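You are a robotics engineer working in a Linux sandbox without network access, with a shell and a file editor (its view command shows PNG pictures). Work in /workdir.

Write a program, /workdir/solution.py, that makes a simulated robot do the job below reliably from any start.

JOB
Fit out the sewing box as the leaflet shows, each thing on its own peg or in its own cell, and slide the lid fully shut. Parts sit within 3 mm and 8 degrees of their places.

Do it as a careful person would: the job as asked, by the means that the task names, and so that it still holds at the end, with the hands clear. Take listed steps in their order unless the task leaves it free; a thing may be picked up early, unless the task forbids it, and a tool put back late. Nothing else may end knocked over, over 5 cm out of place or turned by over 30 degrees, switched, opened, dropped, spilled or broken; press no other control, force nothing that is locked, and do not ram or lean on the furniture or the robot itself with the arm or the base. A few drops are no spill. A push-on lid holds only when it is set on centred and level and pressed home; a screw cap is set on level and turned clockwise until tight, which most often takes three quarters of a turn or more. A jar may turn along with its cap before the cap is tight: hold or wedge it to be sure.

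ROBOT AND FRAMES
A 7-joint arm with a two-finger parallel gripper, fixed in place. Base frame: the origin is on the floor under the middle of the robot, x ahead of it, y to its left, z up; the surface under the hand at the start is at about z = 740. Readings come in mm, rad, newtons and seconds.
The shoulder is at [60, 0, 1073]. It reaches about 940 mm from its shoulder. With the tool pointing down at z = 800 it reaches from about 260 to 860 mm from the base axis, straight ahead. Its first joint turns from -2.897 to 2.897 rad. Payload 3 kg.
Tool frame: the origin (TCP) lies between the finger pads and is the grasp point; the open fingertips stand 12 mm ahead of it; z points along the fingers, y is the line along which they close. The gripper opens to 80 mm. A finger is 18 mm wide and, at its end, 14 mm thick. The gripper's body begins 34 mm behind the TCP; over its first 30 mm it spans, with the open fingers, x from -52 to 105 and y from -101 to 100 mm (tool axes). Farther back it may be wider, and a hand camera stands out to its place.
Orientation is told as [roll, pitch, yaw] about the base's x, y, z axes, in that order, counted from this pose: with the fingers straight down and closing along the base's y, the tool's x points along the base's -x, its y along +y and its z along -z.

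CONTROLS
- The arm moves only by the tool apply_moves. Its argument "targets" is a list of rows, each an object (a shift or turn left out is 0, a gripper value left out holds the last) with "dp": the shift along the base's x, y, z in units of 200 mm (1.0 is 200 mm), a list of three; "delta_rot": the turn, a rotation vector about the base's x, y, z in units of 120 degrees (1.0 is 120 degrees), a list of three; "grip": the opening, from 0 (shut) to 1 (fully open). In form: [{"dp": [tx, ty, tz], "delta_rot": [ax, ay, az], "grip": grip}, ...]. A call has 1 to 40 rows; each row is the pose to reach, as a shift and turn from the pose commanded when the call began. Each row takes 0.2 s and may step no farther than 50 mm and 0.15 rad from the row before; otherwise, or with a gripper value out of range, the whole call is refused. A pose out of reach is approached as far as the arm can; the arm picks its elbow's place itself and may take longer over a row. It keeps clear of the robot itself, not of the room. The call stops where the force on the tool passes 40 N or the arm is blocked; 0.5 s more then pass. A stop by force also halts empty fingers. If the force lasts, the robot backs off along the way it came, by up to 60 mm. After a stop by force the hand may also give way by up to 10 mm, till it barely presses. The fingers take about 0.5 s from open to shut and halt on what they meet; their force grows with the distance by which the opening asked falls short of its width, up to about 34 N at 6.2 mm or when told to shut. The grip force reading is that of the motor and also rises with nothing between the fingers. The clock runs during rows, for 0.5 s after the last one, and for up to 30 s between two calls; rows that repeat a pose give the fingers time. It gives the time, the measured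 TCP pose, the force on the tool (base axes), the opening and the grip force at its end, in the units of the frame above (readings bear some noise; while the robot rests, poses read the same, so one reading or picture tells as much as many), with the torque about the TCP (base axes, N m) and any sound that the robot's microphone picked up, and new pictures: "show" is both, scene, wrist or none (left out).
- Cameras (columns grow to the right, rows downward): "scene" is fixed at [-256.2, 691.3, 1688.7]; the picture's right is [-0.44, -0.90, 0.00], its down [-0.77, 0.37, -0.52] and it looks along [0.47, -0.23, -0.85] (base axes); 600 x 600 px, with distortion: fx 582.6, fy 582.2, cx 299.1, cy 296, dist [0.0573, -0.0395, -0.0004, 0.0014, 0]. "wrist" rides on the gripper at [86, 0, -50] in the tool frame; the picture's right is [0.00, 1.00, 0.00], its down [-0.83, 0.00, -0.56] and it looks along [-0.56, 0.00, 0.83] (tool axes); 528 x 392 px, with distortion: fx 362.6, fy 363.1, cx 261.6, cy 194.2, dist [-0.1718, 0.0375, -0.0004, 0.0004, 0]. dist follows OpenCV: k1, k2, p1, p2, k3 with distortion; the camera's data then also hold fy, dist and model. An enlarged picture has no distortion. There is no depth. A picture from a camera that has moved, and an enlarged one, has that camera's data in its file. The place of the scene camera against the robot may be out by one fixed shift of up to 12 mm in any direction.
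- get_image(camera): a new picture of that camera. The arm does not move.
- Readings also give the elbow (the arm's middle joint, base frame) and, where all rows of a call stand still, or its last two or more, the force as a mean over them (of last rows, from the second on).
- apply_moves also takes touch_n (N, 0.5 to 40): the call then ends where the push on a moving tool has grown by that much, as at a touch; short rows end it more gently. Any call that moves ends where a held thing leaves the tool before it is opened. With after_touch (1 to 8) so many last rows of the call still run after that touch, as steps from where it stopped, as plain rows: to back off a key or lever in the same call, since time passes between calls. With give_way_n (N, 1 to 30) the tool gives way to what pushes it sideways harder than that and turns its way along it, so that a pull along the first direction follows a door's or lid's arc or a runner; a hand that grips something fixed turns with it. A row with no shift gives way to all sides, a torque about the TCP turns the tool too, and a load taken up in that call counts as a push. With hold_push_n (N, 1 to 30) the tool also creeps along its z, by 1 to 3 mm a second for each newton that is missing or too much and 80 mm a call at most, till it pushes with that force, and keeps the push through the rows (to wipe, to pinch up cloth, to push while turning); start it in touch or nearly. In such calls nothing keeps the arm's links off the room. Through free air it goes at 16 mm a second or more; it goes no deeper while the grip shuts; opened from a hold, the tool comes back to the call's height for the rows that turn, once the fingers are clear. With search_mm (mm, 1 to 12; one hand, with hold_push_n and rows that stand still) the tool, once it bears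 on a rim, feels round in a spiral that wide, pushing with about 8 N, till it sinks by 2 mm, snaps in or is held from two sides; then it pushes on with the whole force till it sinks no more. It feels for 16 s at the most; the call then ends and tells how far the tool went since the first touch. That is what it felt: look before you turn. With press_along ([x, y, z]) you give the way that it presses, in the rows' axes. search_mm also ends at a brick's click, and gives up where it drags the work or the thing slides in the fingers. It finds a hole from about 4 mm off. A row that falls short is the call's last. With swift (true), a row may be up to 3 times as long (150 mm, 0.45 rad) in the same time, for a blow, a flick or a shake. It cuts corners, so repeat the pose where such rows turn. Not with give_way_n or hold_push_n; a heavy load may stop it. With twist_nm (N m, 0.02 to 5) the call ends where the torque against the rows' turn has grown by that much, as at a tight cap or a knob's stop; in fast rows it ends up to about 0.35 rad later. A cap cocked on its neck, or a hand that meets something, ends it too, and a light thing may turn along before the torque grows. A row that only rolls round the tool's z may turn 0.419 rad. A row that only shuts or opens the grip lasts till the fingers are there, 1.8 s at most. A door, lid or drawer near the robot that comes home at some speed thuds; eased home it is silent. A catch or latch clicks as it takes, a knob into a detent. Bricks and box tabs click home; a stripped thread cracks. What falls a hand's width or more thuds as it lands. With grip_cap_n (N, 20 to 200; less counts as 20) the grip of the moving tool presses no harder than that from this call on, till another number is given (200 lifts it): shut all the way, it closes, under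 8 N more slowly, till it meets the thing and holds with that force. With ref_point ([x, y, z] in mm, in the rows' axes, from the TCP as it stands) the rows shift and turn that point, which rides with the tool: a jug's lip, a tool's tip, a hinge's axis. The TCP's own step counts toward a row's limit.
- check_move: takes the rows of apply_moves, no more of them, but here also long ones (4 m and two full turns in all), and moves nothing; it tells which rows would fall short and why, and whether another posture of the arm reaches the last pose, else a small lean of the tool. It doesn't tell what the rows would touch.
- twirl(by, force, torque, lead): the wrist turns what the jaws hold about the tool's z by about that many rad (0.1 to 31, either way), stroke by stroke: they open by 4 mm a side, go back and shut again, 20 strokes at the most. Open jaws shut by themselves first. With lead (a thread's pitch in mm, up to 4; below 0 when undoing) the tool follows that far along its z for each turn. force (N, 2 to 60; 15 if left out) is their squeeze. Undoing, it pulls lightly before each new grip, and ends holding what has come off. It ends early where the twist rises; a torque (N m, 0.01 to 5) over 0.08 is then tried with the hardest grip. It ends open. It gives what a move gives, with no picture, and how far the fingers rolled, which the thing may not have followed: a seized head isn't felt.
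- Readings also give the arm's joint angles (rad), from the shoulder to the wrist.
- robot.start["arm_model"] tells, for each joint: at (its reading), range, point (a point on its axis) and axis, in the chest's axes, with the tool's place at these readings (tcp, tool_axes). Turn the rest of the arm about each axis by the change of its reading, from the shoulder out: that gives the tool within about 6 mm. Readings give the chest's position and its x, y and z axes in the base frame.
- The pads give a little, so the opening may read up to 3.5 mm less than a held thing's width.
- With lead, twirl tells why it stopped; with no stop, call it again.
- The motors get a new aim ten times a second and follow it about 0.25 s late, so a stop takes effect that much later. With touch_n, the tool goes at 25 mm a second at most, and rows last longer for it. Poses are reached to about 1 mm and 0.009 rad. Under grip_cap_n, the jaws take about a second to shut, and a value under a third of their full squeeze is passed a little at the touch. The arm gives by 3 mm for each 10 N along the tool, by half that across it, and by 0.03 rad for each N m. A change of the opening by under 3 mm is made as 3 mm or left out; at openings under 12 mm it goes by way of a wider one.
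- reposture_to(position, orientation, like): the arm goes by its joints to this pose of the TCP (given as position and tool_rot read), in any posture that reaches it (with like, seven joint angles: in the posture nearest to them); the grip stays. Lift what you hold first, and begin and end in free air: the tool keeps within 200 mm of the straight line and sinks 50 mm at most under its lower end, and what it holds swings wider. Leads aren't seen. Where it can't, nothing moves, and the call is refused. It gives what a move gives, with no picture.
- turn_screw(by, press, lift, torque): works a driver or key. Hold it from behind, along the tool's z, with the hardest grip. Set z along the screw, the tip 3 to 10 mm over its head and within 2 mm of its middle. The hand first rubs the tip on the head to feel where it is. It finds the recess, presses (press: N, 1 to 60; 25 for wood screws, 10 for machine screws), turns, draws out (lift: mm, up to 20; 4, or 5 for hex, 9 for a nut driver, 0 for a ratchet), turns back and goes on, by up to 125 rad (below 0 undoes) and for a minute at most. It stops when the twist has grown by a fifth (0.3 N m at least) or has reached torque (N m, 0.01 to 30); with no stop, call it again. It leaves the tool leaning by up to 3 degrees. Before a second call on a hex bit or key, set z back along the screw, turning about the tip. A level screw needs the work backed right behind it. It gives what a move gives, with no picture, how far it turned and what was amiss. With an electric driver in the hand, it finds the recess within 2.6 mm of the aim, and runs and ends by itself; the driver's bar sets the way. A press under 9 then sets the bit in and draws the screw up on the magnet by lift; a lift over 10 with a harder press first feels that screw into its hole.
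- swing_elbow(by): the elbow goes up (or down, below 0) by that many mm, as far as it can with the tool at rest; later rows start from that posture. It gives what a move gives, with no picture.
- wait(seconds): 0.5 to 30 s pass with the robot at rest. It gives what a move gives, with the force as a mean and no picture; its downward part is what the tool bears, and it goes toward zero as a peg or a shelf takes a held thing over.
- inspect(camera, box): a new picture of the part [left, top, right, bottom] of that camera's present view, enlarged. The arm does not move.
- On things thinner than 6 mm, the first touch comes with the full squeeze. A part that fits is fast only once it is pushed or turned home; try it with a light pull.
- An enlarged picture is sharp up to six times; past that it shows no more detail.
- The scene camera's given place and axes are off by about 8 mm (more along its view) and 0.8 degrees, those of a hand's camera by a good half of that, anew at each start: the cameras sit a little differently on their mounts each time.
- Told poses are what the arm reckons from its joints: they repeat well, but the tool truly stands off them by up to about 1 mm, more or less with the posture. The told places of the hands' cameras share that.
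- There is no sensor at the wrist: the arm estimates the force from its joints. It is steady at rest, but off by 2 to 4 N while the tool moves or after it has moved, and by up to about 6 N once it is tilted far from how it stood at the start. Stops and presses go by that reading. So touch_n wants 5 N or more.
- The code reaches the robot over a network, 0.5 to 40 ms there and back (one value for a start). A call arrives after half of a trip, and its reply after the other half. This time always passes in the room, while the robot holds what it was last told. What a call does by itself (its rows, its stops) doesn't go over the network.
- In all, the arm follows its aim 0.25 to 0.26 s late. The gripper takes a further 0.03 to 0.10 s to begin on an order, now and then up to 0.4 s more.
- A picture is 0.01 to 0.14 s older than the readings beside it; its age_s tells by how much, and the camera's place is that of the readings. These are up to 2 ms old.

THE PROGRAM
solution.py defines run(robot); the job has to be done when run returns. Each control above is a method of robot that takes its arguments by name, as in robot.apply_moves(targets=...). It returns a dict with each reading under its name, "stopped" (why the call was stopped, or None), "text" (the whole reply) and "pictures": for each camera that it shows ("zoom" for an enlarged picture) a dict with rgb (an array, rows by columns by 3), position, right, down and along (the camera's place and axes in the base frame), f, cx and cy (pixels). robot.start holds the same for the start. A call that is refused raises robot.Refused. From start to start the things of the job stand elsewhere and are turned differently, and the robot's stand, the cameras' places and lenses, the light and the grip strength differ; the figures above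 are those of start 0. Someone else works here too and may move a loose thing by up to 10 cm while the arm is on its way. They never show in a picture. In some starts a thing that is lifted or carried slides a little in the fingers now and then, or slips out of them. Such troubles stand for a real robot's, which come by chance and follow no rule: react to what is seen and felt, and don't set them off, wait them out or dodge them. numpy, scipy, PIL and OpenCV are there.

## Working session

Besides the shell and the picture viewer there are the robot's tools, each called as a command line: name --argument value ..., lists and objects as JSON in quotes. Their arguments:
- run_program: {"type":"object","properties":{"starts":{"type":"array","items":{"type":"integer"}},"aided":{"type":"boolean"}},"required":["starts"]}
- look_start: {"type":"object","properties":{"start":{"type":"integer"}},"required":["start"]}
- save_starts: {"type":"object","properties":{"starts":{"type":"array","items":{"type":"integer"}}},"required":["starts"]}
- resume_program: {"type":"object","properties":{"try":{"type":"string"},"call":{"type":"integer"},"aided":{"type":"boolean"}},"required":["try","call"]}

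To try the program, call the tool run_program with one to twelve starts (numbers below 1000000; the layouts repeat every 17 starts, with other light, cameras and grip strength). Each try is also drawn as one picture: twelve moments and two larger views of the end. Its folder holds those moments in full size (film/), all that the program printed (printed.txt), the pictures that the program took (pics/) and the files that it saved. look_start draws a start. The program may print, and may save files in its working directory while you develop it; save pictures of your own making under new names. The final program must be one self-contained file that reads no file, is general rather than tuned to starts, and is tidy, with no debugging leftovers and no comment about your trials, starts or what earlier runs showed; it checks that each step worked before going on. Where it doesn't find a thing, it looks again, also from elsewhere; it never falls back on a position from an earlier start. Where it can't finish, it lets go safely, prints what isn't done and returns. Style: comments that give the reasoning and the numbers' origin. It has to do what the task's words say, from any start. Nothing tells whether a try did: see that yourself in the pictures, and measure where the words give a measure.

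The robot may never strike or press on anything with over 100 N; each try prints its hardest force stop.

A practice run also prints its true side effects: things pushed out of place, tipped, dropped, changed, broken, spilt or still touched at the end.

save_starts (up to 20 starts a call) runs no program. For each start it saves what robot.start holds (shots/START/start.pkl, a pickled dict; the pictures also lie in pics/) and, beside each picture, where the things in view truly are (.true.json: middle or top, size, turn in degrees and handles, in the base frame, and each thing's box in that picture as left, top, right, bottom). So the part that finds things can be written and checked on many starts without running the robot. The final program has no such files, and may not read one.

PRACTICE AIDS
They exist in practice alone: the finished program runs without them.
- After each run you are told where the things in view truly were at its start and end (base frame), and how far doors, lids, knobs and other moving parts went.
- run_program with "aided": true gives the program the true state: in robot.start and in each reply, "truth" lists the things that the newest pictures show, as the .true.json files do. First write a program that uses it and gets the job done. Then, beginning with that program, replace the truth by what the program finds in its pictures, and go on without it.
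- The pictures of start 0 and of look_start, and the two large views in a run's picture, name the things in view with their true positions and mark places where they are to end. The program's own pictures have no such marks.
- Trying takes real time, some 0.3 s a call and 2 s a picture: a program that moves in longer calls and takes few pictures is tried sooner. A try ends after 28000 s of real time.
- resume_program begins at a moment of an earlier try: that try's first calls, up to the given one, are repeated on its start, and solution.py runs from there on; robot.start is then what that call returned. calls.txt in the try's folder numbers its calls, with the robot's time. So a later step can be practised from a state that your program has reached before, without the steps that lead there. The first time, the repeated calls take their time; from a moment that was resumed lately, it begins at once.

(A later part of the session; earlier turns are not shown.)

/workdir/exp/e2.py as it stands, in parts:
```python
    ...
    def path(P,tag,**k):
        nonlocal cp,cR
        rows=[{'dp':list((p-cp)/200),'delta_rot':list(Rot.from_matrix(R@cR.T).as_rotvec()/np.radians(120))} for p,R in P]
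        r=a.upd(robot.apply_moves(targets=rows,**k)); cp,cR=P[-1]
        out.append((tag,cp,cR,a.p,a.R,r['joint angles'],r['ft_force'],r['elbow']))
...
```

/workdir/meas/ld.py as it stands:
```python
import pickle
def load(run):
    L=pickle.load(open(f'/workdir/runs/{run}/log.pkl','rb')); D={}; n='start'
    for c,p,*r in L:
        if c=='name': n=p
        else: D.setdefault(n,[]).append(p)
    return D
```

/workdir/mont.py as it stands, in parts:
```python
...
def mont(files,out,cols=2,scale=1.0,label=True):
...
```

run_program --starts '[17,18,19,20,21,22,23,24,25]' --aided true

```text
start 17: the program ran to its end; ended at 52 s after 37 calls; force stops 0; side effects: none; picture: runs/010_start17/film.png
truly, at the start (base frame, mm): walnut sewing box middle [352.0, 571.0, 778.0], turned -45.0 degrees; long divider middle [45.0, 808.0, 757.0], turned -136.0 degrees; short divider middle [147.0, 719.0, 772.0], turned 45.0 degrees; short divider middle [183.0, 684.0, 772.0], turned 45.0 degrees; pink silk reel middle [584.0, 426.0, 766.0], turned -177.0 degrees; orange silk reel middle [483.0, 467.0, 766.0], turned 160.0 degrees; green silk reel middle [521.0, 532.0, 766.0], turned 132.0 degrees; purple silk reel middle [556.0, 488.0, 766.0], turned 133.0 degrees; brass thimble middle [694.0, 485.0, 750.0], turned -154.0 degrees; bobbin block middle [44.0, 526.0, 763.0], turned -111.0 degrees; cream bobbin middle [477.0, 342.0, 755.0], turned -30.0 degrees; cream bobbin middle [364.0, 229.0, 755.0], turned -158.0 degrees; cream bobbin middle [277.0, 282.0, 755.0], turned 14.0 degrees; cream bobbin middle [321.0, 257.0, 755.0], turned 167.0 degrees; red pincushion middle [-68.0, 618.0, 767.0], turned -21.0 degrees; round tape measure middle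 [465.0, 176.0, 758.0], turned 50.0 degrees
truly, at the end (base frame, mm): walnut sewing box middle [352.0, 571.0, 778.0], turned -45.0 degrees; long divider middle [45.0, 808.0, 757.0], turned -136.0 degrees; short divider middle [147.0, 719.0, 772.0], turned 45.0 degrees; short divider middle [183.0, 684.0, 772.0], turned 45.0 degrees; pink silk reel middle [584.0, 426.0, 766.0], turned -177.0 degrees; orange silk reel middle [483.0, 467.0, 766.0], turned 160.0 degrees; green silk reel middle [521.0, 532.0, 766.0], turned 132.0 degrees; purple silk reel middle [556.0, 488.0, 766.0], turned 133.0 degrees; brass thimble middle [694.0, 485.0, 750.0], turned -154.0 degrees; bobbin block middle [44.0, 526.0, 763.0], turned -111.0 degrees; cream bobbin middle [477.0, 342.0, 755.0], turned -30.0 degrees; cream bobbin middle [277.0, 282.0, 755.0], turned 14.0 degrees; red pincushion middle [-68.0, 618.0, 767.0], turned -21.0 degrees; clear sliding lid middle [225.0, 439.0, 760.0], turned -45.0 degrees; divider holder middle [147.0, 719.0, 758.0], turned -45.0 degrees; yellow baby t-shirt middle [121.0, 1047.0, 772.0], its own corners (two of the hem, then the upper outer ends) [[135.0, 1107.0, 742.0], [128.0, 1065.0, 742.0], [34.0, 1028.0, 746.0], [217.0, 1015.0, 741.0]], the middle of its top edge [102.0, 959.0, 748.0], 24% lying open
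mat [283.2557373  517.15411377   0.        ] 719.688232421875 370.34454345703125 45.50917434692382

start 18: the program ran to its end; ended at 60 s after 45 calls; force stops 0; side effects: none; picture: runs/010_start18/film.png
truly, at the start (base frame, mm): walnut sewing box middle [390.0, 460.0, 778.0], turned -45.0 degrees; long divider middle [152.0, 644.0, 772.0], turned 45.0 degrees; short divider middle [186.0, 610.0, 772.0], turned 45.0 degrees; short divider middle [221.0, 575.0, 772.0], turned 45.0 degrees; pink silk reel middle [667.0, 254.0, 766.0], turned -7.0 degrees; orange silk reel middle [661.0, 353.0, 752.0], turned 123.0 degrees; green silk reel middle [796.0, 370.0, 757.0], turned -94.0 degrees; purple silk reel middle [503.0, 504.0, 757.0], turned -151.0 degrees; brass thimble middle [518.0, 311.0, 759.0], turned 33.0 degrees; bobbin block middle [146.0, 499.0, 763.0], turned 142.0 degrees; cream bobbin middle [327.0, 182.0, 755.0], turned -158.0 degrees; cream bobbin middle [235.0, 214.0, 746.0], turned -59.0 degrees; cream bobbin middle [454.0, 198.0, 755.0], turned 127.0 degrees; cream bobbin middle [447.0, 18.0, 755.0], turned -136.0 degrees; red pincushion middle [22.0, 598.0, 767.0], turned -75.0 degrees; round tape measure middle [471.0, 132.0, 758.0], turned 53.0 degrees
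truly, at the end (base frame, mm): walnut sewing box middle [390.0, 460.0, 778.0], turned -45.0 degrees; long divider middle [152.0, 644.0, 772.0], turned 45.0 degrees; short divider middle [186.0, 610.0, 772.0], turned 45.0 degrees; short divider middle [221.0, 575.0, 772.0], turned 45.0 degrees; pink silk reel middle [667.0, 254.0, 766.0], turned -7.0 degrees; green silk reel middle [796.0, 370.0, 757.0], turned -94.0 degrees; brass thimble middle [518.0, 311.0, 759.0], turned 33.0 degrees; bobbin block middle [146.0, 499.0, 763.0], turned 142.0 degrees; cream bobbin middle [327.0, 182.0, 755.0], turned -158.0 degrees; cream bobbin middle [235.0, 214.0, 746.0], turned -59.0 degrees; cream bobbin middle [447.0, 18.0, 755.0], turned -136.0 degrees; red pincushion middle [22.0, 598.0, 767.0], turned -75.0 degrees; clear sliding lid middle [262.0, 329.0, 760.0], turned -45.0 degrees; divider holder middle [186.0, 610.0, 758.0], turned -45.0 degrees; blue project board middle [327.0, 398.0, 744.0], turned -45.0 degrees; yellow baby t-shirt middle [157.0, 941.0, 772.0], its own corners (two of the hem, then the upper outer ends) [[170.0, 1001.0, 742.0], [163.0, 959.0, 742.0], [69.0, 922.0, 746.0], [253.0, 909.0, 741.0]], the middle of its top edge [137.0, 853.0, 748.0], 24% lying open
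mat [331.05401611 374.72564697   0.        ] 732.2323608398438 370.7528991699219 45.09814071655273

start 19: the program ran to its end; ended at 60 s after 41 calls; force stops 0; side effects: none; picture: runs/010_start19/film.png
truly, at the start (base frame, mm): walnut sewing box middle [460.0, 531.0, 778.0], turned -45.0 degrees; long divider middle [190.0, 725.0, 766.0], turned -115.0 degrees; short divider middle [257.0, 681.0, 772.0], turned 45.0 degrees; short divider middle [292.0, 646.0, 772.0], turned 45.0 degrees; pink silk reel middle [601.0, 341.0, 766.0], turned 157.0 degrees; orange silk reel middle [786.0, 407.0, 757.0], turned 26.0 degrees; green silk reel middle [634.0, 424.0, 766.0], turned -128.0 degrees; purple silk reel middle [649.0, 475.0, 766.0], turned -148.0 degrees; brass thimble middle [737.0, 471.0, 750.0], turned 13.0 degrees; bobbin block middle [156.0, 537.0, 763.0], turned -154.0 degrees; cream bobbin middle [270.0, 540.0, 755.0], turned -18.0 degrees; cream bobbin middle [535.0, 257.0, 755.0], turned 69.0 degrees; cream bobbin middle [372.0, 210.0, 749.0], turned -43.0 degrees; cream bobbin middle [534.0, 364.0, 755.0], turned 71.0 degrees; red pincushion middle [66.0, 630.0, 767.0], turned 153.0 degrees; round tape measure middle [421.0, 259.0, 758.0], turned 40.0 degrees
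truly, at the end (base frame, mm): walnut sewing box middle [460.0, 531.0, 778.0], turned -45.0 degrees; long divider middle [190.0, 725.0, 766.0], turned -115.0 degrees; short divider middle [257.0, 681.0, 772.0], turned 45.0 degrees; short divider middle [292.0, 646.0, 772.0], turned 45.0 degrees; pink silk reel middle [601.0, 341.0, 766.0], turned 157.0 degrees; orange silk reel middle [786.0, 407.0, 757.0], turned 26.0 degrees; green silk reel middle [634.0, 424.0, 766.0], turned -128.0 degrees; purple silk reel middle [649.0, 475.0, 766.0], turned -148.0 degrees; brass thimble middle [737.0, 471.0, 750.0], turned 13.0 degrees; bobbin block middle [156.0, 537.0, 763.0], turned -154.0 degrees; cream bobbin middle [270.0, 540.0, 755.0], turned -18.0 degrees; cream bobbin middle [535.0, 257.0, 755.0], turned 69.0 degrees; cream bobbin middle [372.0, 210.0, 749.0], turned -43.0 degrees; cream bobbin middle [534.0, 364.0, 755.0], turned 71.0 degrees; red pincushion middle [66.0, 630.0, 767.0], turned 153.0 degrees; round tape measure middle [421.0, 259.0, 758.0], turned 40.0 degrees
mat [389.11553955 474.7244873    0.        ] 719.2151489257812 369.54736328125 45.53525161743163

start 20: the program ran to its end; ended at 55 s after 41 calls; force stops 0; side effects: none; picture: runs/010_start20/film.png
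truly, at the start (base frame, mm): walnut sewing box middle [460.0, 531.0, 778.0], turned -45.0 degrees; long divider middle [223.0, 715.0, 772.0], turned 45.0 degrees; short divider middle [257.0, 681.0, 772.0], turned 45.0 degrees; short divider middle [292.0, 646.0, 772.0], turned 45.0 degrees; pink silk reel middle [588.0, 574.0, 757.0], turned 151.0 degrees; orange silk reel middle [720.0, 455.0, 757.0], turned -47.0 degrees; green silk reel middle [787.0, 360.0, 757.0], turned -32.0 degrees; purple silk reel middle [551.0, 620.0, 752.0], turned -37.0 degrees; brass thimble middle [703.0, 373.0, 759.0], turned -127.0 degrees; bobbin block middle [171.0, 512.0, 763.0], turned 73.0 degrees; cream bobbin middle [483.0, 250.0, 755.0], turned 127.0 degrees; cream bobbin middle [550.0, 356.0, 755.0], turned -53.0 degrees; cream bobbin middle [503.0, 302.0, 755.0], turned 71.0 degrees; cream bobbin middle [439.0, 227.0, 755.0], turned -16.0 degrees; red pincushion middle [116.0, 752.0, 758.0], turned -29.0 degrees; round tape measure middle [573.0, 160.0, 758.0], turned 164.0 degrees
truly, at the end (base frame, mm): walnut sewing box middle [460.0, 531.0, 778.0], turned -45.0 degrees; long divider middle [223.0, 715.0, 772.0], turned 45.0 degrees; short divider middle [257.0, 681.0, 772.0], turned 45.0 degrees; short divider middle [292.0, 646.0, 772.0], turned 45.0 degrees; pink silk reel middle [588.0, 574.0, 757.0], turned 151.0 degrees; orange silk reel middle [720.0, 455.0, 757.0], turned -47.0 degrees; green silk reel middle [787.0, 360.0, 757.0], turned -32.0 degrees; purple silk reel middle [551.0, 620.0, 752.0], turned -37.0 degrees; brass thimble middle [703.0, 373.0, 759.0], turned -127.0 degrees; bobbin block middle [171.0, 512.0, 763.0], turned 73.0 degrees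; cream bobbin middle [483.0, 250.0, 755.0], turned 127.0 degrees; cream bobbin middle [550.0, 356.0, 755.0], turned -53.0 degrees; cream bobbin middle [503.0, 302.0, 755.0], turned 71.0 degrees; cream bobbin middle [439.0, 227.0, 755.0], turned -16.0 degrees; red pincushion middle [116.0, 752.0, 758.0], turned -29.0 degrees; round tape measure middle [573.0, 160.0, 758.0], turned 164.0 degrees
mat [379.6184082 485.2979126   0.       ] 744.5155029296875 382.68035888671875 45.43777084350585

start 21: the program ran to its end; ended at 59 s after 41 calls; force stops 0; side effects: none; picture: runs/010_start21/film.png
truly, at the start (base frame, mm): walnut sewing box middle [460.0, 460.0, 778.0], turned -45.0 degrees; long divider middle [223.0, 644.0, 772.0], turned 45.0 degrees; short divider middle [257.0, 610.0, 772.0], turned 45.0 degrees; short divider middle [292.0, 575.0, 772.0], turned 45.0 degrees; pink silk reel middle [586.0, 340.0, 766.0], turned 42.0 degrees; orange silk reel middle [666.0, 410.0, 757.0], turned -121.0 degrees; green silk reel middle [757.0, 330.0, 757.0], turned -98.0 degrees; purple silk reel middle [834.0, 349.0, 757.0], turned 65.0 degrees; brass thimble middle [750.0, 271.0, 759.0], turned -30.0 degrees; bobbin block middle [201.0, 486.0, 763.0], turned -92.0 degrees; cream bobbin middle [503.0, 289.0, 755.0], turned -111.0 degrees; cream bobbin middle [421.0, 170.0, 755.0], turned -162.0 degrees; cream bobbin middle [564.0, 103.0, 755.0], turned -159.0 degrees; cream bobbin middle [503.0, 19.0, 749.0], turned -51.0 degrees; red pincushion middle [84.0, 668.0, 758.0], turned -58.0 degrees; round tape measure middle [512.0, 137.0, 758.0], turned -109.0 degrees
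truly, at the end (base frame, mm): walnut sewing box middle [460.0, 460.0, 778.0], turned -45.0 degrees; long divider middle [223.0, 644.0, 772.0], turned 45.0 degrees; short divider middle [257.0, 610.0, 772.0], turned 45.0 degrees; short divider middle [292.0, 575.0, 772.0], turned 45.0 degrees; bobbin block middle [201.0, 486.0, 763.0], turned -92.0 degrees; cream bobbin middle [503.0, 289.0, 755.0], turned -111.0 degrees; cream bobbin middle [421.0, 170.0, 755.0], turned -162.0 degrees; cream bobbin middle [564.0, 103.0, 755.0], turned -159.0 degrees; cream bobbin middle [503.0, 19.0, 749.0], turned -51.0 degrees; red pincushion middle [84.0, 668.0, 758.0], turned -58.0 degrees; round tape measure middle [512.0, 137.0, 758.0], turned -109.0 degrees; clear sliding lid middle [333.0, 329.0, 760.0], turned -45.0 degrees; divider holder middle [257.0, 610.0, 758.0], turned -45.0 degrees; blue project board middle [398.0, 398.0, 744.0], turned -45.0 degrees; yellow baby t-shirt middle [227.0, 941.0, 772.0], its own corners (two of the hem, then the upper outer ends) [[241.0, 1001.0, 742.0], [234.0, 959.0, 742.0], [140.0, 922.0, 746.0], [323.0, 909.0, 741.0]], the middle of its top edge [208.0, 853.0, 748.0], 24% lying open
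mat [395.43359375 413.21417236   0.        ] 713.6878662109375 370.8710632324219 44.90835952758789

start 22: the program ran to its end; ended at 53 s after 41 calls; force stops 0; side effects: none; picture: runs/010_start22/film.png
truly, at the start (base frame, mm): walnut sewing box middle [385.0, 606.0, 778.0], turned -53.0 degrees; long divider middle [117.0, 750.0, 772.0], turned 45.0 degrees; short divider middle [151.0, 716.0, 772.0], turned 45.0 degrees; short divider middle [186.0, 681.0, 772.0], turned 45.0 degrees; pink silk reel middle [633.0, 357.0, 766.0], turned 124.0 degrees; orange silk reel middle [599.0, 500.0, 752.0], turned 139.0 degrees; green silk reel middle [424.0, 426.0, 766.0], turned -123.0 degrees; purple silk reel middle [486.0, 407.0, 766.0], turned -97.0 degrees; brass thimble middle [688.0, 466.0, 750.0], turned 80.0 degrees; bobbin block middle [134.0, 579.0, 763.0], turned -126.0 degrees; cream bobbin middle [270.0, 272.0, 755.0], turned -120.0 degrees; cream bobbin middle [407.0, 376.0, 755.0], turned -18.0 degrees; cream bobbin middle [328.0, 226.0, 755.0], turned -127.0 degrees; cream bobbin middle [338.0, 337.0, 755.0], turned -65.0 degrees; red pincushion middle [10.0, 552.0, 767.0], turned -98.0 degrees; round tape measure middle [425.0, 250.0, 758.0], turned 148.0 degrees
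truly, at the end (base frame, mm): walnut sewing box middle [385.0, 606.0, 778.0], turned -53.0 degrees; long divider middle [117.0, 750.0, 772.0], turned 45.0 degrees; short divider middle [151.0, 716.0, 772.0], turned 45.0 degrees; short divider middle [186.0, 681.0, 772.0], turned 45.0 degrees; pink silk reel middle [633.0, 357.0, 766.0], turned 124.0 degrees; orange silk reel middle [599.0, 500.0, 752.0], turned 139.0 degrees; green silk reel middle [424.0, 426.0, 766.0], turned -123.0 degrees; purple silk reel middle [486.0, 407.0, 766.0], turned -97.0 degrees; brass thimble middle [688.0, 466.0, 750.0], turned 80.0 degrees; bobbin block middle [134.0, 579.0, 763.0], turned -126.0 degrees; cream bobbin middle [270.0, 272.0, 755.0], turned -120.0 degrees; cream bobbin middle [407.0, 376.0, 755.0], turned -18.0 degrees; cream bobbin middle [328.0, 226.0, 755.0], turned -127.0 degrees; cream bobbin middle [338.0, 337.0, 755.0], turned -65.0 degrees; red pincushion middle [10.0, 552.0, 767.0], turned -98.0 degrees; round tape measure middle [425.0, 250.0, 758.0], turned 148.0 degrees
mat [296.84912109 510.3782959    0.        ] 720.47705078125 368.67608642578125 45.1056022644043

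start 23: the program ran to its end; ended at 61 s after 41 calls; force stops 0; side effects: none; picture: runs/010_start23/film.png
truly, at the start (base frame, mm): walnut sewing box middle [460.0, 531.0, 778.0], turned -45.0 degrees; long divider middle [175.0, 781.0, 752.0], turned 6.0 degrees; short divider middle [257.0, 681.0, 772.0], turned 45.0 degrees; short divider middle [292.0, 646.0, 772.0], turned 45.0 degrees; pink silk reel middle [735.0, 451.0, 757.0], turned -24.0 degrees; orange silk reel middle [545.0, 621.0, 757.0], turned -156.0 degrees; green silk reel middle [596.0, 582.0, 757.0], turned 91.0 degrees; purple silk reel middle [813.0, 456.0, 757.0], turned -83.0 degrees; brass thimble middle [773.0, 315.0, 748.0], turned -100.0 degrees; bobbin block middle [146.0, 462.0, 763.0], turned -134.0 degrees; cream bobbin middle [530.0, 132.0, 755.0], turned -101.0 degrees; cream bobbin middle [479.0, 214.0, 755.0], turned -133.0 degrees; cream bobbin middle [380.0, 243.0, 755.0], turned -43.0 degrees; cream bobbin middle [455.0, 129.0, 749.0], turned -40.0 degrees; red pincushion middle [17.0, 721.0, 758.0], turned 11.0 degrees; round tape measure middle [586.0, 152.0, 758.0], turned 131.0 degrees
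truly, at the end (base frame, mm): walnut sewing box middle [460.0, 531.0, 778.0], turned -45.0 degrees; long divider middle [175.0, 781.0, 752.0], turned 6.0 degrees; short divider middle [257.0, 681.0, 772.0], turned 45.0 degrees; short divider middle [292.0, 646.0, 772.0], turned 45.0 degrees; pink silk reel middle [735.0, 451.0, 757.0], turned -24.0 degrees; purple silk reel middle [813.0, 456.0, 757.0], turned -83.0 degrees; bobbin block middle [146.0, 462.0, 763.0], turned -134.0 degrees; cream bobbin middle [530.0, 132.0, 755.0], turned -101.0 degrees; cream bobbin middle [479.0, 214.0, 755.0], turned -133.0 degrees; cream bobbin middle [380.0, 243.0, 755.0], turned -43.0 degrees; cream bobbin middle [455.0, 129.0, 749.0], turned -40.0 degrees; red pincushion middle [17.0, 721.0, 758.0], turned 11.0 degrees; round tape measure middle [586.0, 152.0, 758.0], turned 131.0 degrees; clear sliding lid middle [333.0, 400.0, 760.0], turned -45.0 degrees; divider holder middle [257.0, 681.0, 758.0], turned -45.0 degrees; yellow baby t-shirt middle [227.0, 1011.0, 772.0], its own corners (two of the hem, then the upper outer ends) [[241.0, 1072.0, 742.0], [234.0, 1030.0, 742.0], [140.0, 993.0, 746.0], [323.0, 980.0, 741.0]], the middle of its top edge [208.0, 923.0, 748.0], 24% lying open
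mat [367.44897461 464.35879517   0.        ] 705.9633178710938 360.04644775390625 44.46730804443359

start 24: the program ran to its end; ended at 61 s after 49 calls; force stops 0; side effects: none; picture: runs/010_start24/film.png
truly, at the start (base frame, mm): walnut sewing box middle [814.0, 121.0, 778.0], turned -93.0 degrees; long divider middle [786.0, 401.0, 766.0], turned -89.0 degrees; short divider middle [713.0, 400.0, 772.0], turned 0.0 degrees; short divider middle [713.0, 350.0, 772.0], turned 0.0 degrees; pink silk reel middle [899.0, -99.0, 757.0], turned 61.0 degrees; orange silk reel middle [800.0, -195.0, 766.0], turned -55.0 degrees; green silk reel middle [816.0, -56.0, 766.0], turned -139.0 degrees; purple silk reel middle [755.0, -71.0, 766.0], turned 156.0 degrees; brass thimble middle [862.0, -38.0, 750.0], turned 130.0 degrees; bobbin block middle [505.0, 357.0, 763.0], turned -14.0 degrees; cream bobbin middle [550.0, -218.0, 750.0], turned -154.0 degrees; cream bobbin middle [509.0, -93.0, 755.0], turned -137.0 degrees; cream bobbin middle [570.0, -102.0, 755.0], turned -87.0 degrees; cream bobbin middle [470.0, -3.0, 751.0], turned 39.0 degrees; red pincushion middle [645.0, 493.0, 767.0], turned -176.0 degrees; round tape measure middle [474.0, -153.0, 757.0], turned 168.0 degrees
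truly, at the end (base frame, mm): walnut sewing box middle [814.0, 121.0, 778.0], turned -93.0 degrees; long divider middle [786.0, 401.0, 766.0], turned -89.0 degrees; short divider middle [713.0, 400.0, 772.0], turned 0.0 degrees; short divider middle [713.0, 350.0, 772.0], turned 0.0 degrees; pink silk reel middle [899.0, -99.0, 757.0], turned 61.0 degrees; orange silk reel middle [800.0, -195.0, 766.0], turned -55.0 degrees; green silk reel middle [816.0, -56.0, 766.0], turned -139.0 degrees; brass thimble middle [862.0, -38.0, 750.0], turned 130.0 degrees; bobbin block middle [505.0, 357.0, 763.0], turned -14.0 degrees; cream bobbin middle [509.0, -93.0, 755.0], turned -137.0 degrees; cream bobbin middle [570.0, -102.0, 755.0], turned -87.0 degrees; cream bobbin middle [470.0, -3.0, 751.0], turned 39.0 degrees; red pincushion middle [645.0, 493.0, 767.0], turned -176.0 degrees; round tape measure middle [474.0, -153.0, 757.0], turned 168.0 degrees; clear sliding lid middle [568.0, 148.0, 760.0], turned -90.0 degrees; divider holder middle [713.0, 400.0, 758.0], turned -90.0 degrees
mat [666.73303223 130.36192322   0.        ] 728.0174560546875 370.3411865234375 -1.0543289184570355

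start 25: the program ran to its end; ended at 74 s after 57 calls; force stops 0; side effects: none; picture: runs/010_start25/film.png
truly, at the start (base frame, mm): walnut sewing box middle [390.0, 602.0, 778.0], turned -45.0 degrees; long divider middle [243.0, 829.0, 766.0], turned -50.0 degrees; short divider middle [186.0, 752.0, 772.0], turned 45.0 degrees; short divider middle [221.0, 716.0, 772.0], turned 45.0 degrees; pink silk reel middle [606.0, 453.0, 766.0], turned 179.0 degrees; orange silk reel middle [556.0, 414.0, 766.0], turned -93.0 degrees; green silk reel middle [720.0, 388.0, 752.0], turned -135.0 degrees; purple silk reel middle [628.0, 547.0, 752.0], turned -42.0 degrees; brass thimble middle [719.0, 507.0, 750.0], turned -84.0 degrees; bobbin block middle [148.0, 605.0, 763.0], turned -108.0 degrees; cream bobbin middle [273.0, 323.0, 751.0], turned 131.0 degrees; cream bobbin middle [455.0, 453.0, 755.0], turned 93.0 degrees; cream bobbin middle [382.0, 365.0, 755.0], turned 58.0 degrees; cream bobbin middle [324.0, 259.0, 749.0], turned -36.0 degrees; red pincushion middle [17.0, 758.0, 764.0], turned 74.0 degrees; round tape measure middle [430.0, 337.0, 758.0], turned -34.0 degrees
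truly, at the end (base frame, mm): long divider middle [243.0, 829.0, 766.0], turned -50.0 degrees; short divider middle [186.0, 752.0, 772.0], turned 45.0 degrees; pink silk reel middle [606.0, 453.0, 766.0], turned 179.0 degrees; green silk reel middle [720.0, 388.0, 752.0], turned -135.0 degrees; purple silk reel middle [628.0, 547.0, 752.0], turned -42.0 degrees; brass thimble middle [719.0, 507.0, 750.0], turned -84.0 degrees; bobbin block middle [148.0, 605.0, 763.0], turned -108.0 degrees; red pincushion middle [17.0, 758.0, 764.0], turned 74.0 degrees; round tape measure middle [430.0, 337.0, 758.0], turned -34.0 degrees; clear sliding lid middle [262.0, 471.0, 760.0], turned -45.0 degrees; divider holder middle [186.0, 752.0, 758.0], turned -45.0 degrees; yellow baby t-shirt middle [157.0, 1082.0, 772.0], its own corners (two of the hem, then the upper outer ends) [[170.0, 1143.0, 742.0], [163.0, 1100.0, 742.0], [69.0, 1063.0, 746.0], [253.0, 1051.0, 741.0]], the middle of its top edge [137.0, 994.0, 748.0], 24% lying open; blue project board middle [327.0, 540.0, 744.0], turned -45.0 degrees
mat [309.25143433 544.14880371   0.        ] 716.8367919921875 365.43292236328125 45.56795883178711
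```

```bash
ls /workdir/runs
```

```text
002_start1
003_start0
004_start0
005_start0
006_start0
007_start0
008_start0
009_start15
010_start17
010_start18
010_start19
010_start20
010_start21
010_start22
010_start23
010_start24
010_start25
```

run_program --starts '[26,27,28,29,30,31,32,33]' --aided true

```text
start 26: the program ran to its end; ended at 59 s after 45 calls; force stops 0; side effects: none; picture: runs/011_start26/film.png
truly, at the start (base frame, mm): walnut sewing box middle [460.0, 531.0, 778.0], turned -45.0 degrees; long divider middle [157.0, 780.0, 757.0], turned -123.0 degrees; short divider middle [257.0, 681.0, 772.0], turned 45.0 degrees; short divider middle [292.0, 646.0, 772.0], turned 45.0 degrees; pink silk reel middle [754.0, 344.0, 766.0], turned 14.0 degrees; orange silk reel middle [561.0, 368.0, 766.0], turned -146.0 degrees; green silk reel middle [780.0, 412.0, 757.0], turned -48.0 degrees; purple silk reel middle [731.0, 439.0, 757.0], turned 109.0 degrees; brass thimble middle [612.0, 419.0, 759.0], turned -15.0 degrees; bobbin block middle [220.0, 535.0, 763.0], turned -29.0 degrees; cream bobbin middle [462.0, 240.0, 755.0], turned -38.0 degrees; cream bobbin middle [429.0, 162.0, 746.0], turned 28.0 degrees; cream bobbin middle [536.0, 331.0, 755.0], turned 81.0 degrees; cream bobbin middle [530.0, 75.0, 746.0], turned 162.0 degrees; red pincushion middle [-3.0, 688.0, 758.0], turned -54.0 degrees; round tape measure middle [384.0, 227.0, 758.0], turned 133.0 degrees
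truly, at the end (base frame, mm): walnut sewing box middle [460.0, 531.0, 778.0], turned -45.0 degrees; long divider middle [157.0, 780.0, 757.0], turned -123.0 degrees; short divider middle [257.0, 681.0, 772.0], turned 45.0 degrees; short divider middle [292.0, 646.0, 772.0], turned 45.0 degrees; pink silk reel middle [754.0, 344.0, 766.0], turned 14.0 degrees; green silk reel middle [780.0, 412.0, 757.0], turned -48.0 degrees; purple silk reel middle [731.0, 439.0, 757.0], turned 109.0 degrees; brass thimble middle [612.0, 419.0, 759.0], turned -15.0 degrees; bobbin block middle [220.0, 535.0, 763.0], turned -29.0 degrees; cream bobbin middle [462.0, 240.0, 755.0], turned -38.0 degrees; cream bobbin middle [429.0, 162.0, 746.0], turned 28.0 degrees; cream bobbin middle [530.0, 75.0, 746.0], turned 162.0 degrees; red pincushion middle [-3.0, 688.0, 758.0], turned -54.0 degrees; round tape measure middle [384.0, 227.0, 758.0], turned 133.0 degrees; clear sliding lid middle [333.0, 400.0, 760.0], turned -45.0 degrees; divider holder middle [257.0, 681.0, 758.0], turned -45.0 degrees
mat [397.51739502 487.60943604   0.        ] 712.24658203125 364.0958251953125 45.994049072265625

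start 27: the program ran to its end; ended at 61 s after 45 calls; force stops 0; side effects: none; picture: runs/011_start27/film.png
truly, at the start (base frame, mm): walnut sewing box middle [460.0, 531.0, 778.0], turned -45.0 degrees; long divider middle [226.0, 795.0, 766.0], turned 25.0 degrees; short divider middle [257.0, 681.0, 772.0], turned 45.0 degrees; short divider middle [292.0, 646.0, 772.0], turned 45.0 degrees; pink silk reel middle [729.0, 387.0, 766.0], turned -77.0 degrees; orange silk reel middle [712.0, 449.0, 752.0], turned -53.0 degrees; green silk reel middle [637.0, 377.0, 766.0], turned 162.0 degrees; purple silk reel middle [779.0, 457.0, 757.0], turned -176.0 degrees; brass thimble middle [662.0, 462.0, 759.0], turned -45.0 degrees; bobbin block middle [217.0, 592.0, 763.0], turned -140.0 degrees; cream bobbin middle [442.0, 153.0, 751.0], turned 157.0 degrees; cream bobbin middle [542.0, 334.0, 755.0], turned -50.0 degrees; cream bobbin middle [490.0, 182.0, 755.0], turned 154.0 degrees; cream bobbin middle [509.0, 99.0, 755.0], turned 124.0 degrees; red pincushion middle [69.0, 626.0, 767.0], turned -166.0 degrees; round tape measure middle [448.0, 238.0, 758.0], turned -94.0 degrees
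truly, at the end (base frame, mm): walnut sewing box middle [460.0, 531.0, 778.0], turned -45.0 degrees; long divider middle [226.0, 795.0, 766.0], turned 25.0 degrees; short divider middle [257.0, 681.0, 772.0], turned 45.0 degrees; short divider middle [292.0, 646.0, 772.0], turned 45.0 degrees; green silk reel middle [637.0, 377.0, 766.0], turned 162.0 degrees; bobbin block middle [217.0, 592.0, 763.0], turned -140.0 degrees; cream bobbin middle [442.0, 153.0, 751.0], turned 157.0 degrees; cream bobbin middle [542.0, 334.0, 755.0], turned -50.0 degrees; cream bobbin middle [490.0, 182.0, 755.0], turned 154.0 degrees; cream bobbin middle [509.0, 99.0, 755.0], turned 124.0 degrees; red pincushion middle [69.0, 626.0, 767.0], turned -166.0 degrees; round tape measure middle [448.0, 238.0, 758.0], turned -94.0 degrees; clear sliding lid middle [348.0, 390.0, 760.0], turned 140.0 degrees; divider holder middle [257.0, 681.0, 758.0], turned -45.0 degrees; yellow baby t-shirt middle [227.0, 1011.0, 772.0], its own corners (two of the hem, then the upper outer ends) [[241.0, 1072.0, 742.0], [234.0, 1030.0, 742.0], [140.0, 993.0, 746.0], [323.0, 980.0, 741.0]], the middle of its top edge [208.0, 923.0, 748.0], 24% lying open; blue project board middle [398.0, 469.0, 744.0], turned -45.0 degrees
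mat [391.74594116 476.55593872   0.        ] 704.8145751953125 365.592041015625 45.04021835327147

start 28: the program ran to its end; ended at 76 s after 57 calls; force stops 0; side effects: none; picture: runs/011_start28/film.png
truly, at the start (base frame, mm): walnut sewing box middle [390.0, 611.0, 778.0], turned -45.0 degrees; long divider middle [152.0, 794.0, 772.0], turned 45.0 degrees; short divider middle [186.0, 760.0, 772.0], turned 45.0 degrees; short divider middle [222.0, 725.0, 772.0], turned 45.0 degrees; pink silk reel middle [575.0, 556.0, 766.0], turned 80.0 degrees; orange silk reel middle [743.0, 437.0, 752.0], turned 127.0 degrees; green silk reel middle [555.0, 493.0, 766.0], turned -168.0 degrees; purple silk reel middle [523.0, 657.0, 752.0], turned -51.0 degrees; brass thimble middle [623.0, 509.0, 759.0], turned -54.0 degrees; bobbin block middle [142.0, 601.0, 763.0], turned -80.0 degrees; cream bobbin middle [513.0, 382.0, 755.0], turned 141.0 degrees; cream bobbin middle [367.0, 344.0, 755.0], turned -91.0 degrees; cream bobbin middle [423.0, 225.0, 755.0], turned 126.0 degrees; cream bobbin middle [243.0, 348.0, 746.0], turned -15.0 degrees; red pincushion middle [26.0, 783.0, 763.0], turned -102.0 degrees; round tape measure middle [478.0, 171.0, 755.0], turned -89.0 degrees
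truly, at the end (base frame, mm): walnut sewing box middle [390.0, 611.0, 778.0], turned -45.0 degrees; long divider middle [152.0, 794.0, 772.0], turned 45.0 degrees; short divider middle [186.0, 760.0, 772.0], turned 45.0 degrees; short divider middle [222.0, 725.0, 772.0], turned 45.0 degrees; pink silk reel middle [575.0, 556.0, 766.0], turned 80.0 degrees; orange silk reel middle [743.0, 437.0, 752.0], turned 127.0 degrees; green silk reel middle [555.0, 493.0, 766.0], turned -168.0 degrees; purple silk reel middle [523.0, 657.0, 752.0], turned -51.0 degrees; brass thimble middle [623.0, 509.0, 759.0], turned -54.0 degrees; bobbin block middle [142.0, 601.0, 763.0], turned -80.0 degrees; cream bobbin middle [513.0, 382.0, 755.0], turned 141.0 degrees; cream bobbin middle [367.0, 344.0, 755.0], turned -91.0 degrees; cream bobbin middle [423.0, 225.0, 755.0], turned 126.0 degrees; cream bobbin middle [243.0, 348.0, 746.0], turned -15.0 degrees; red pincushion middle [26.0, 783.0, 763.0], turned -102.0 degrees; round tape measure middle [478.0, 171.0, 755.0], turned -89.0 degrees
mat [343.84423828 529.38598633   0.        ] 698.0684814453125 360.40362548828125 45.76557540893555

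start 29: the program ran to its end; ended at 59 s after 41 calls; force stops 0; side effects: none; picture: runs/011_start29/film.png
truly, at the start (base frame, mm): walnut sewing box middle [496.0, 496.0, 778.0], turned -45.0 degrees; long divider middle [228.0, 758.0, 764.0], turned 177.0 degrees; short divider middle [292.0, 646.0, 772.0], turned 45.0 degrees; short divider middle [327.0, 610.0, 772.0], turned 45.0 degrees; pink silk reel middle [636.0, 333.0, 766.0], turned 134.0 degrees; orange silk reel middle [671.0, 436.0, 766.0], turned -87.0 degrees; green silk reel middle [587.0, 380.0, 766.0], turned -47.0 degrees; purple silk reel middle [787.0, 429.0, 757.0], turned -81.0 degrees; brass thimble middle [834.0, 271.0, 750.0], turned 111.0 degrees; bobbin block middle [257.0, 541.0, 763.0], turned -47.0 degrees; cream bobbin middle [593.0, 124.0, 755.0], turned 151.0 degrees; cream bobbin middle [513.0, 303.0, 755.0], turned -3.0 degrees; cream bobbin middle [486.0, 172.0, 755.0], turned 88.0 degrees; cream bobbin middle [476.0, 252.0, 755.0], turned -19.0 degrees; red pincushion middle [131.0, 651.0, 765.0], turned 167.0 degrees; round tape measure middle [525.0, 99.0, 758.0], turned -126.0 degrees
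truly, at the end (base frame, mm): walnut sewing box middle [496.0, 496.0, 778.0], turned -45.0 degrees; long divider middle [228.0, 758.0, 764.0], turned 177.0 degrees; short divider middle [292.0, 646.0, 772.0], turned 45.0 degrees; short divider middle [327.0, 610.0, 772.0], turned 45.0 degrees; pink silk reel middle [636.0, 333.0, 766.0], turned 134.0 degrees; orange silk reel middle [671.0, 436.0, 766.0], turned -87.0 degrees; green silk reel middle [587.0, 380.0, 766.0], turned -47.0 degrees; purple silk reel middle [787.0, 429.0, 757.0], turned -81.0 degrees; brass thimble middle [834.0, 271.0, 750.0], turned 111.0 degrees; bobbin block middle [257.0, 541.0, 763.0], turned -47.0 degrees; cream bobbin middle [593.0, 124.0, 755.0], turned 151.0 degrees; cream bobbin middle [513.0, 303.0, 755.0], turned -3.0 degrees; cream bobbin middle [486.0, 172.0, 755.0], turned 88.0 degrees; cream bobbin middle [476.0, 252.0, 755.0], turned -19.0 degrees; red pincushion middle [131.0, 651.0, 765.0], turned 167.0 degrees; round tape measure middle [525.0, 99.0, 758.0], turned -126.0 degrees
mat [433.35040283 433.09262085   0.        ] 732.303466796875 374.7225341796875 44.82415390014648

start 30: the program ran to its end; ended at 63 s after 45 calls; force stops 0; side effects: none; picture: runs/011_start30/film.png
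truly, at the start (base frame, mm): walnut sewing box middle [460.0, 531.0, 778.0], turned -45.0 degrees; long divider middle [222.0, 756.0, 766.0], turned 25.0 degrees; short divider middle [257.0, 681.0, 772.0], turned 45.0 degrees; short divider middle [292.0, 646.0, 772.0], turned 45.0 degrees; pink silk reel middle [615.0, 427.0, 766.0], turned 89.0 degrees; orange silk reel middle [756.0, 329.0, 766.0], turned 73.0 degrees; green silk reel middle [772.0, 476.0, 757.0], turned 151.0 degrees; purple silk reel middle [633.0, 550.0, 757.0], turned -106.0 degrees; brass thimble middle [807.0, 390.0, 750.0], turned 121.0 degrees; bobbin block middle [192.0, 571.0, 763.0], turned 88.0 degrees; cream bobbin middle [555.0, 155.0, 755.0], turned -81.0 degrees; cream bobbin middle [366.0, 219.0, 746.0], turned 15.0 degrees; cream bobbin middle [447.0, 144.0, 749.0], turned -41.0 degrees; cream bobbin middle [515.0, 297.0, 755.0], turned 112.0 degrees; red pincushion middle [35.0, 606.0, 767.0], turned 134.0 degrees; round tape measure middle [489.0, 218.0, 758.0], turned -8.0 degrees
truly, at the end (base frame, mm): walnut sewing box middle [460.0, 531.0, 778.0], turned -45.0 degrees; long divider middle [222.0, 756.0, 766.0], turned 25.0 degrees; short divider middle [257.0, 681.0, 772.0], turned 45.0 degrees; short divider middle [292.0, 646.0, 772.0], turned 45.0 degrees; pink silk reel middle [615.0, 427.0, 766.0], turned 89.0 degrees; orange silk reel middle [756.0, 329.0, 766.0], turned 73.0 degrees; green silk reel middle [772.0, 476.0, 757.0], turned 151.0 degrees; purple silk reel middle [633.0, 550.0, 757.0], turned -106.0 degrees; brass thimble middle [807.0, 390.0, 750.0], turned 121.0 degrees; bobbin block middle [192.0, 571.0, 763.0], turned 88.0 degrees; cream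 bobbin middle [366.0, 219.0, 746.0], turned 15.0 degrees; red pincushion middle [35.0, 606.0, 767.0], turned 134.0 degrees; clear sliding lid middle [333.0, 400.0, 760.0], turned -45.0 degrees; divider holder middle [257.0, 681.0, 758.0], turned -45.0 degrees; yellow baby t-shirt middle [227.0, 1011.0, 772.0], its own corners (two of the hem, then the upper outer ends) [[241.0, 1072.0, 742.0], [234.0, 1030.0, 742.0], [140.0, 993.0, 746.0], [323.0, 980.0, 741.0]], the middle of its top edge [208.0, 923.0, 748.0], 24% lying open; blue project board middle [398.0, 469.0, 744.0], turned -45.0 degrees
mat [425.39227295 461.96148682   0.        ] 724.0966796875 370.7928771972656 44.93116760253908

start 31: the program ran to its end; ended at 69 s after 49 calls; force stops 0; side effects: none; picture: runs/011_start31/film.png
truly, at the start (base frame, mm): walnut sewing box middle [425.0, 566.0, 778.0], turned -45.0 degrees; long divider middle [152.0, 788.0, 766.0], turned -171.0 degrees; short divider middle [221.0, 716.0, 772.0], turned 45.0 degrees; short divider middle [257.0, 681.0, 772.0], turned 45.0 degrees; pink silk reel middle [521.0, 429.0, 766.0], turned -116.0 degrees; orange silk reel middle [758.0, 410.0, 752.0], turned -45.0 degrees; green silk reel middle [676.0, 404.0, 766.0], turned -144.0 degrees; purple silk reel middle [469.0, 679.0, 757.0], turned 30.0 degrees; brass thimble middle [622.0, 549.0, 750.0], turned -72.0 degrees; bobbin block middle [203.0, 598.0, 763.0], turned -93.0 degrees; cream bobbin middle [435.0, 257.0, 755.0], turned -123.0 degrees; cream bobbin middle [361.0, 298.0, 755.0], turned 70.0 degrees; cream bobbin middle [445.0, 373.0, 755.0], turned -13.0 degrees; cream bobbin middle [379.0, 259.0, 755.0], turned -100.0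 degrees; red pincushion middle [-19.0, 653.0, 763.0], turned -52.0 degrees; round tape measure middle [497.0, 116.0, 755.0], turned -166.0 degrees
truly, at the end (base frame, mm): walnut sewing box middle [425.0, 566.0, 778.0], turned -45.0 degrees; long divider middle [152.0, 788.0, 766.0], turned -171.0 degrees; short divider middle [221.0, 716.0, 772.0], turned 45.0 degrees; short divider middle [257.0, 681.0, 772.0], turned 45.0 degrees; pink silk reel middle [521.0, 429.0, 766.0], turned -116.0 degrees; orange silk reel middle [758.0, 410.0, 752.0], turned -45.0 degrees; green silk reel middle [676.0, 404.0, 766.0], turned -144.0 degrees; purple silk reel middle [469.0, 679.0, 757.0], turned 30.0 degrees; brass thimble middle [622.0, 549.0, 750.0], turned -72.0 degrees; bobbin block middle [203.0, 598.0, 763.0], turned -93.0 degrees; cream bobbin middle [435.0, 257.0, 755.0], turned -123.0 degrees; cream bobbin middle [361.0, 298.0, 755.0], turned 70.0 degrees; cream bobbin middle [445.0, 373.0, 755.0], turned -13.0 degrees; cream bobbin middle [379.0, 259.0, 755.0], turned -100.0 degrees; red pincushion middle [-19.0, 653.0, 763.0], turned -52.0 degrees; round tape measure middle [497.0, 116.0, 755.0], turned -166.0 degrees
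mat [357.03070068 506.33575439   0.        ] 721.607421875 369.074951171875 45.18138122558593

start 32: the program ran to its end; ended at 59 s after 41 calls; force stops 0; side effects: none; picture: runs/011_start32/film.png
truly, at the start (base frame, mm): walnut sewing box middle [651.0, 50.0, 778.0], turned -90.0 degrees; long divider middle [690.0, 333.0, 766.0], turned 92.0 degrees; short divider middle [613.0, 300.0, 772.0], turned 0.0 degrees; short divider middle [613.0, 250.0, 772.0], turned 0.0 degrees; pink silk reel middle [712.0, -107.0, 766.0], turned 49.0 degrees; orange silk reel middle [774.0, -33.0, 757.0], turned -168.0 degrees; green silk reel middle [776.0, -153.0, 757.0], turned -105.0 degrees; purple silk reel middle [850.0, -238.0, 757.0], turned 136.0 degrees; brass thimble middle [735.0, -233.0, 759.0], turned 36.0 degrees; bobbin block middle [410.0, 244.0, 763.0], turned -47.0 degrees; cream bobbin middle [462.0, -241.0, 755.0], turned 95.0 degrees; cream bobbin middle [499.0, -199.0, 755.0], turned 17.0 degrees; cream bobbin middle [426.0, -216.0, 755.0], turned -80.0 degrees; cream bobbin middle [458.0, -295.0, 755.0], turned -132.0 degrees; red pincushion middle [472.0, 330.0, 767.0], turned 7.0 degrees; round tape measure middle [380.0, -321.0, 755.0], turned -57.0 degrees
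truly, at the end (base frame, mm): walnut sewing box middle [651.0, 50.0, 778.0], turned -90.0 degrees; long divider middle [690.0, 333.0, 766.0], turned 92.0 degrees; short divider middle [613.0, 300.0, 772.0], turned 0.0 degrees; short divider middle [613.0, 250.0, 772.0], turned 0.0 degrees; pink silk reel middle [712.0, -107.0, 766.0], turned 49.0 degrees; orange silk reel middle [774.0, -33.0, 757.0], turned -168.0 degrees; green silk reel middle [776.0, -153.0, 757.0], turned -105.0 degrees; purple silk reel middle [850.0, -238.0, 757.0], turned 136.0 degrees; brass thimble middle [735.0, -233.0, 759.0], turned 36.0 degrees; bobbin block middle [410.0, 244.0, 763.0], turned -47.0 degrees; cream bobbin middle [462.0, -241.0, 755.0], turned 95.0 degrees; cream bobbin middle [499.0, -199.0, 755.0], turned 17.0 degrees; cream bobbin middle [426.0, -216.0, 755.0], turned -80.0 degrees; cream bobbin middle [458.0, -295.0, 755.0], turned -132.0 degrees; red pincushion middle [472.0, 330.0, 767.0], turned 7.0 degrees; round tape measure middle [380.0, -321.0, 755.0], turned -57.0 degrees
mat [565.49694824  23.63101196   0.        ] 730.0477905273438 368.6847229003906 -0.2458801269531324

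start 33: the program ran to its end; ended at 75 s after 53 calls; force stops 0; side effects: none; picture: runs/011_start33/film.png
truly, at the start (base frame, mm): walnut sewing box middle [528.0, 588.0, 778.0], turned -59.0 degrees; long divider middle [258.0, 750.0, 772.0], turned 45.0 degrees; short divider middle [292.0, 716.0, 772.0], turned 45.0 degrees; short divider middle [327.0, 681.0, 772.0], turned 45.0 degrees; pink silk reel middle [718.0, 521.0, 757.0], turned 114.0 degrees; orange silk reel middle [762.0, 476.0, 752.0], turned -45.0 degrees; green silk reel middle [642.0, 468.0, 766.0], turned -168.0 degrees; purple silk reel middle [788.0, 451.0, 752.0], turned 138.0 degrees; brass thimble middle [798.0, 365.0, 759.0], turned -85.0 degrees; bobbin block middle [245.0, 568.0, 763.0], turned 153.0 degrees; cream bobbin middle [466.0, 271.0, 755.0], turned -33.0 degrees; cream bobbin middle [561.0, 233.0, 755.0], turned 166.0 degrees; cream bobbin middle [415.0, 242.0, 749.0], turned 129.0 degrees; cream bobbin middle [503.0, 288.0, 755.0], turned -38.0 degrees; red pincushion middle [87.0, 801.0, 758.0], turned 142.0 degrees; round tape measure middle [588.0, 144.0, 757.0], turned -166.0 degrees
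truly, at the end (base frame, mm): walnut sewing box middle [528.0, 588.0, 778.0], turned -59.0 degrees; long divider middle [258.0, 750.0, 772.0], turned 45.0 degrees; short divider middle [292.0, 716.0, 772.0], turned 45.0 degrees; short divider middle [327.0, 681.0, 772.0], turned 45.0 degrees; pink silk reel middle [718.0, 521.0, 757.0], turned 114.0 degrees; orange silk reel middle [762.0, 476.0, 752.0], turned -45.0 degrees; purple silk reel middle [788.0, 451.0, 752.0], turned 138.0 degrees; bobbin block middle [245.0, 568.0, 763.0], turned 153.0 degrees; cream bobbin middle [466.0, 271.0, 755.0], turned -33.0 degrees; cream bobbin middle [561.0, 233.0, 755.0], turned 166.0 degrees; cream bobbin middle [415.0, 242.0, 749.0], turned 129.0 degrees; cream bobbin middle [503.0, 288.0, 755.0], turned -38.0 degrees; red pincushion middle [87.0, 801.0, 758.0], turned 142.0 degrees; round tape measure middle [588.0, 144.0, 757.0], turned -166.0 degrees; clear sliding lid middle [368.0, 435.0, 760.0], turned -45.0 degrees; divider holder middle [292.0, 716.0, 758.0], turned -45.0 degrees
mat [419.41757202 501.48095703   0.        ] 705.4205932617188 362.7772521972656 43.97470855712891
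```

```bash
cd /workdir; cat > /tmp/m.py <<'E'
import sys; sys.path.insert(0,'meas'); sys.path.insert(0,'.')
from ld import load; from mont import mont
D=load('010_start25')
ims=[p['rgb'][:,:,::-1] for p in D['survey']+D['box'][:4]]
mont(ims,'v/a.png',4,0.8)
E
python3 /tmp/m.py
```

```text
(no output)
```

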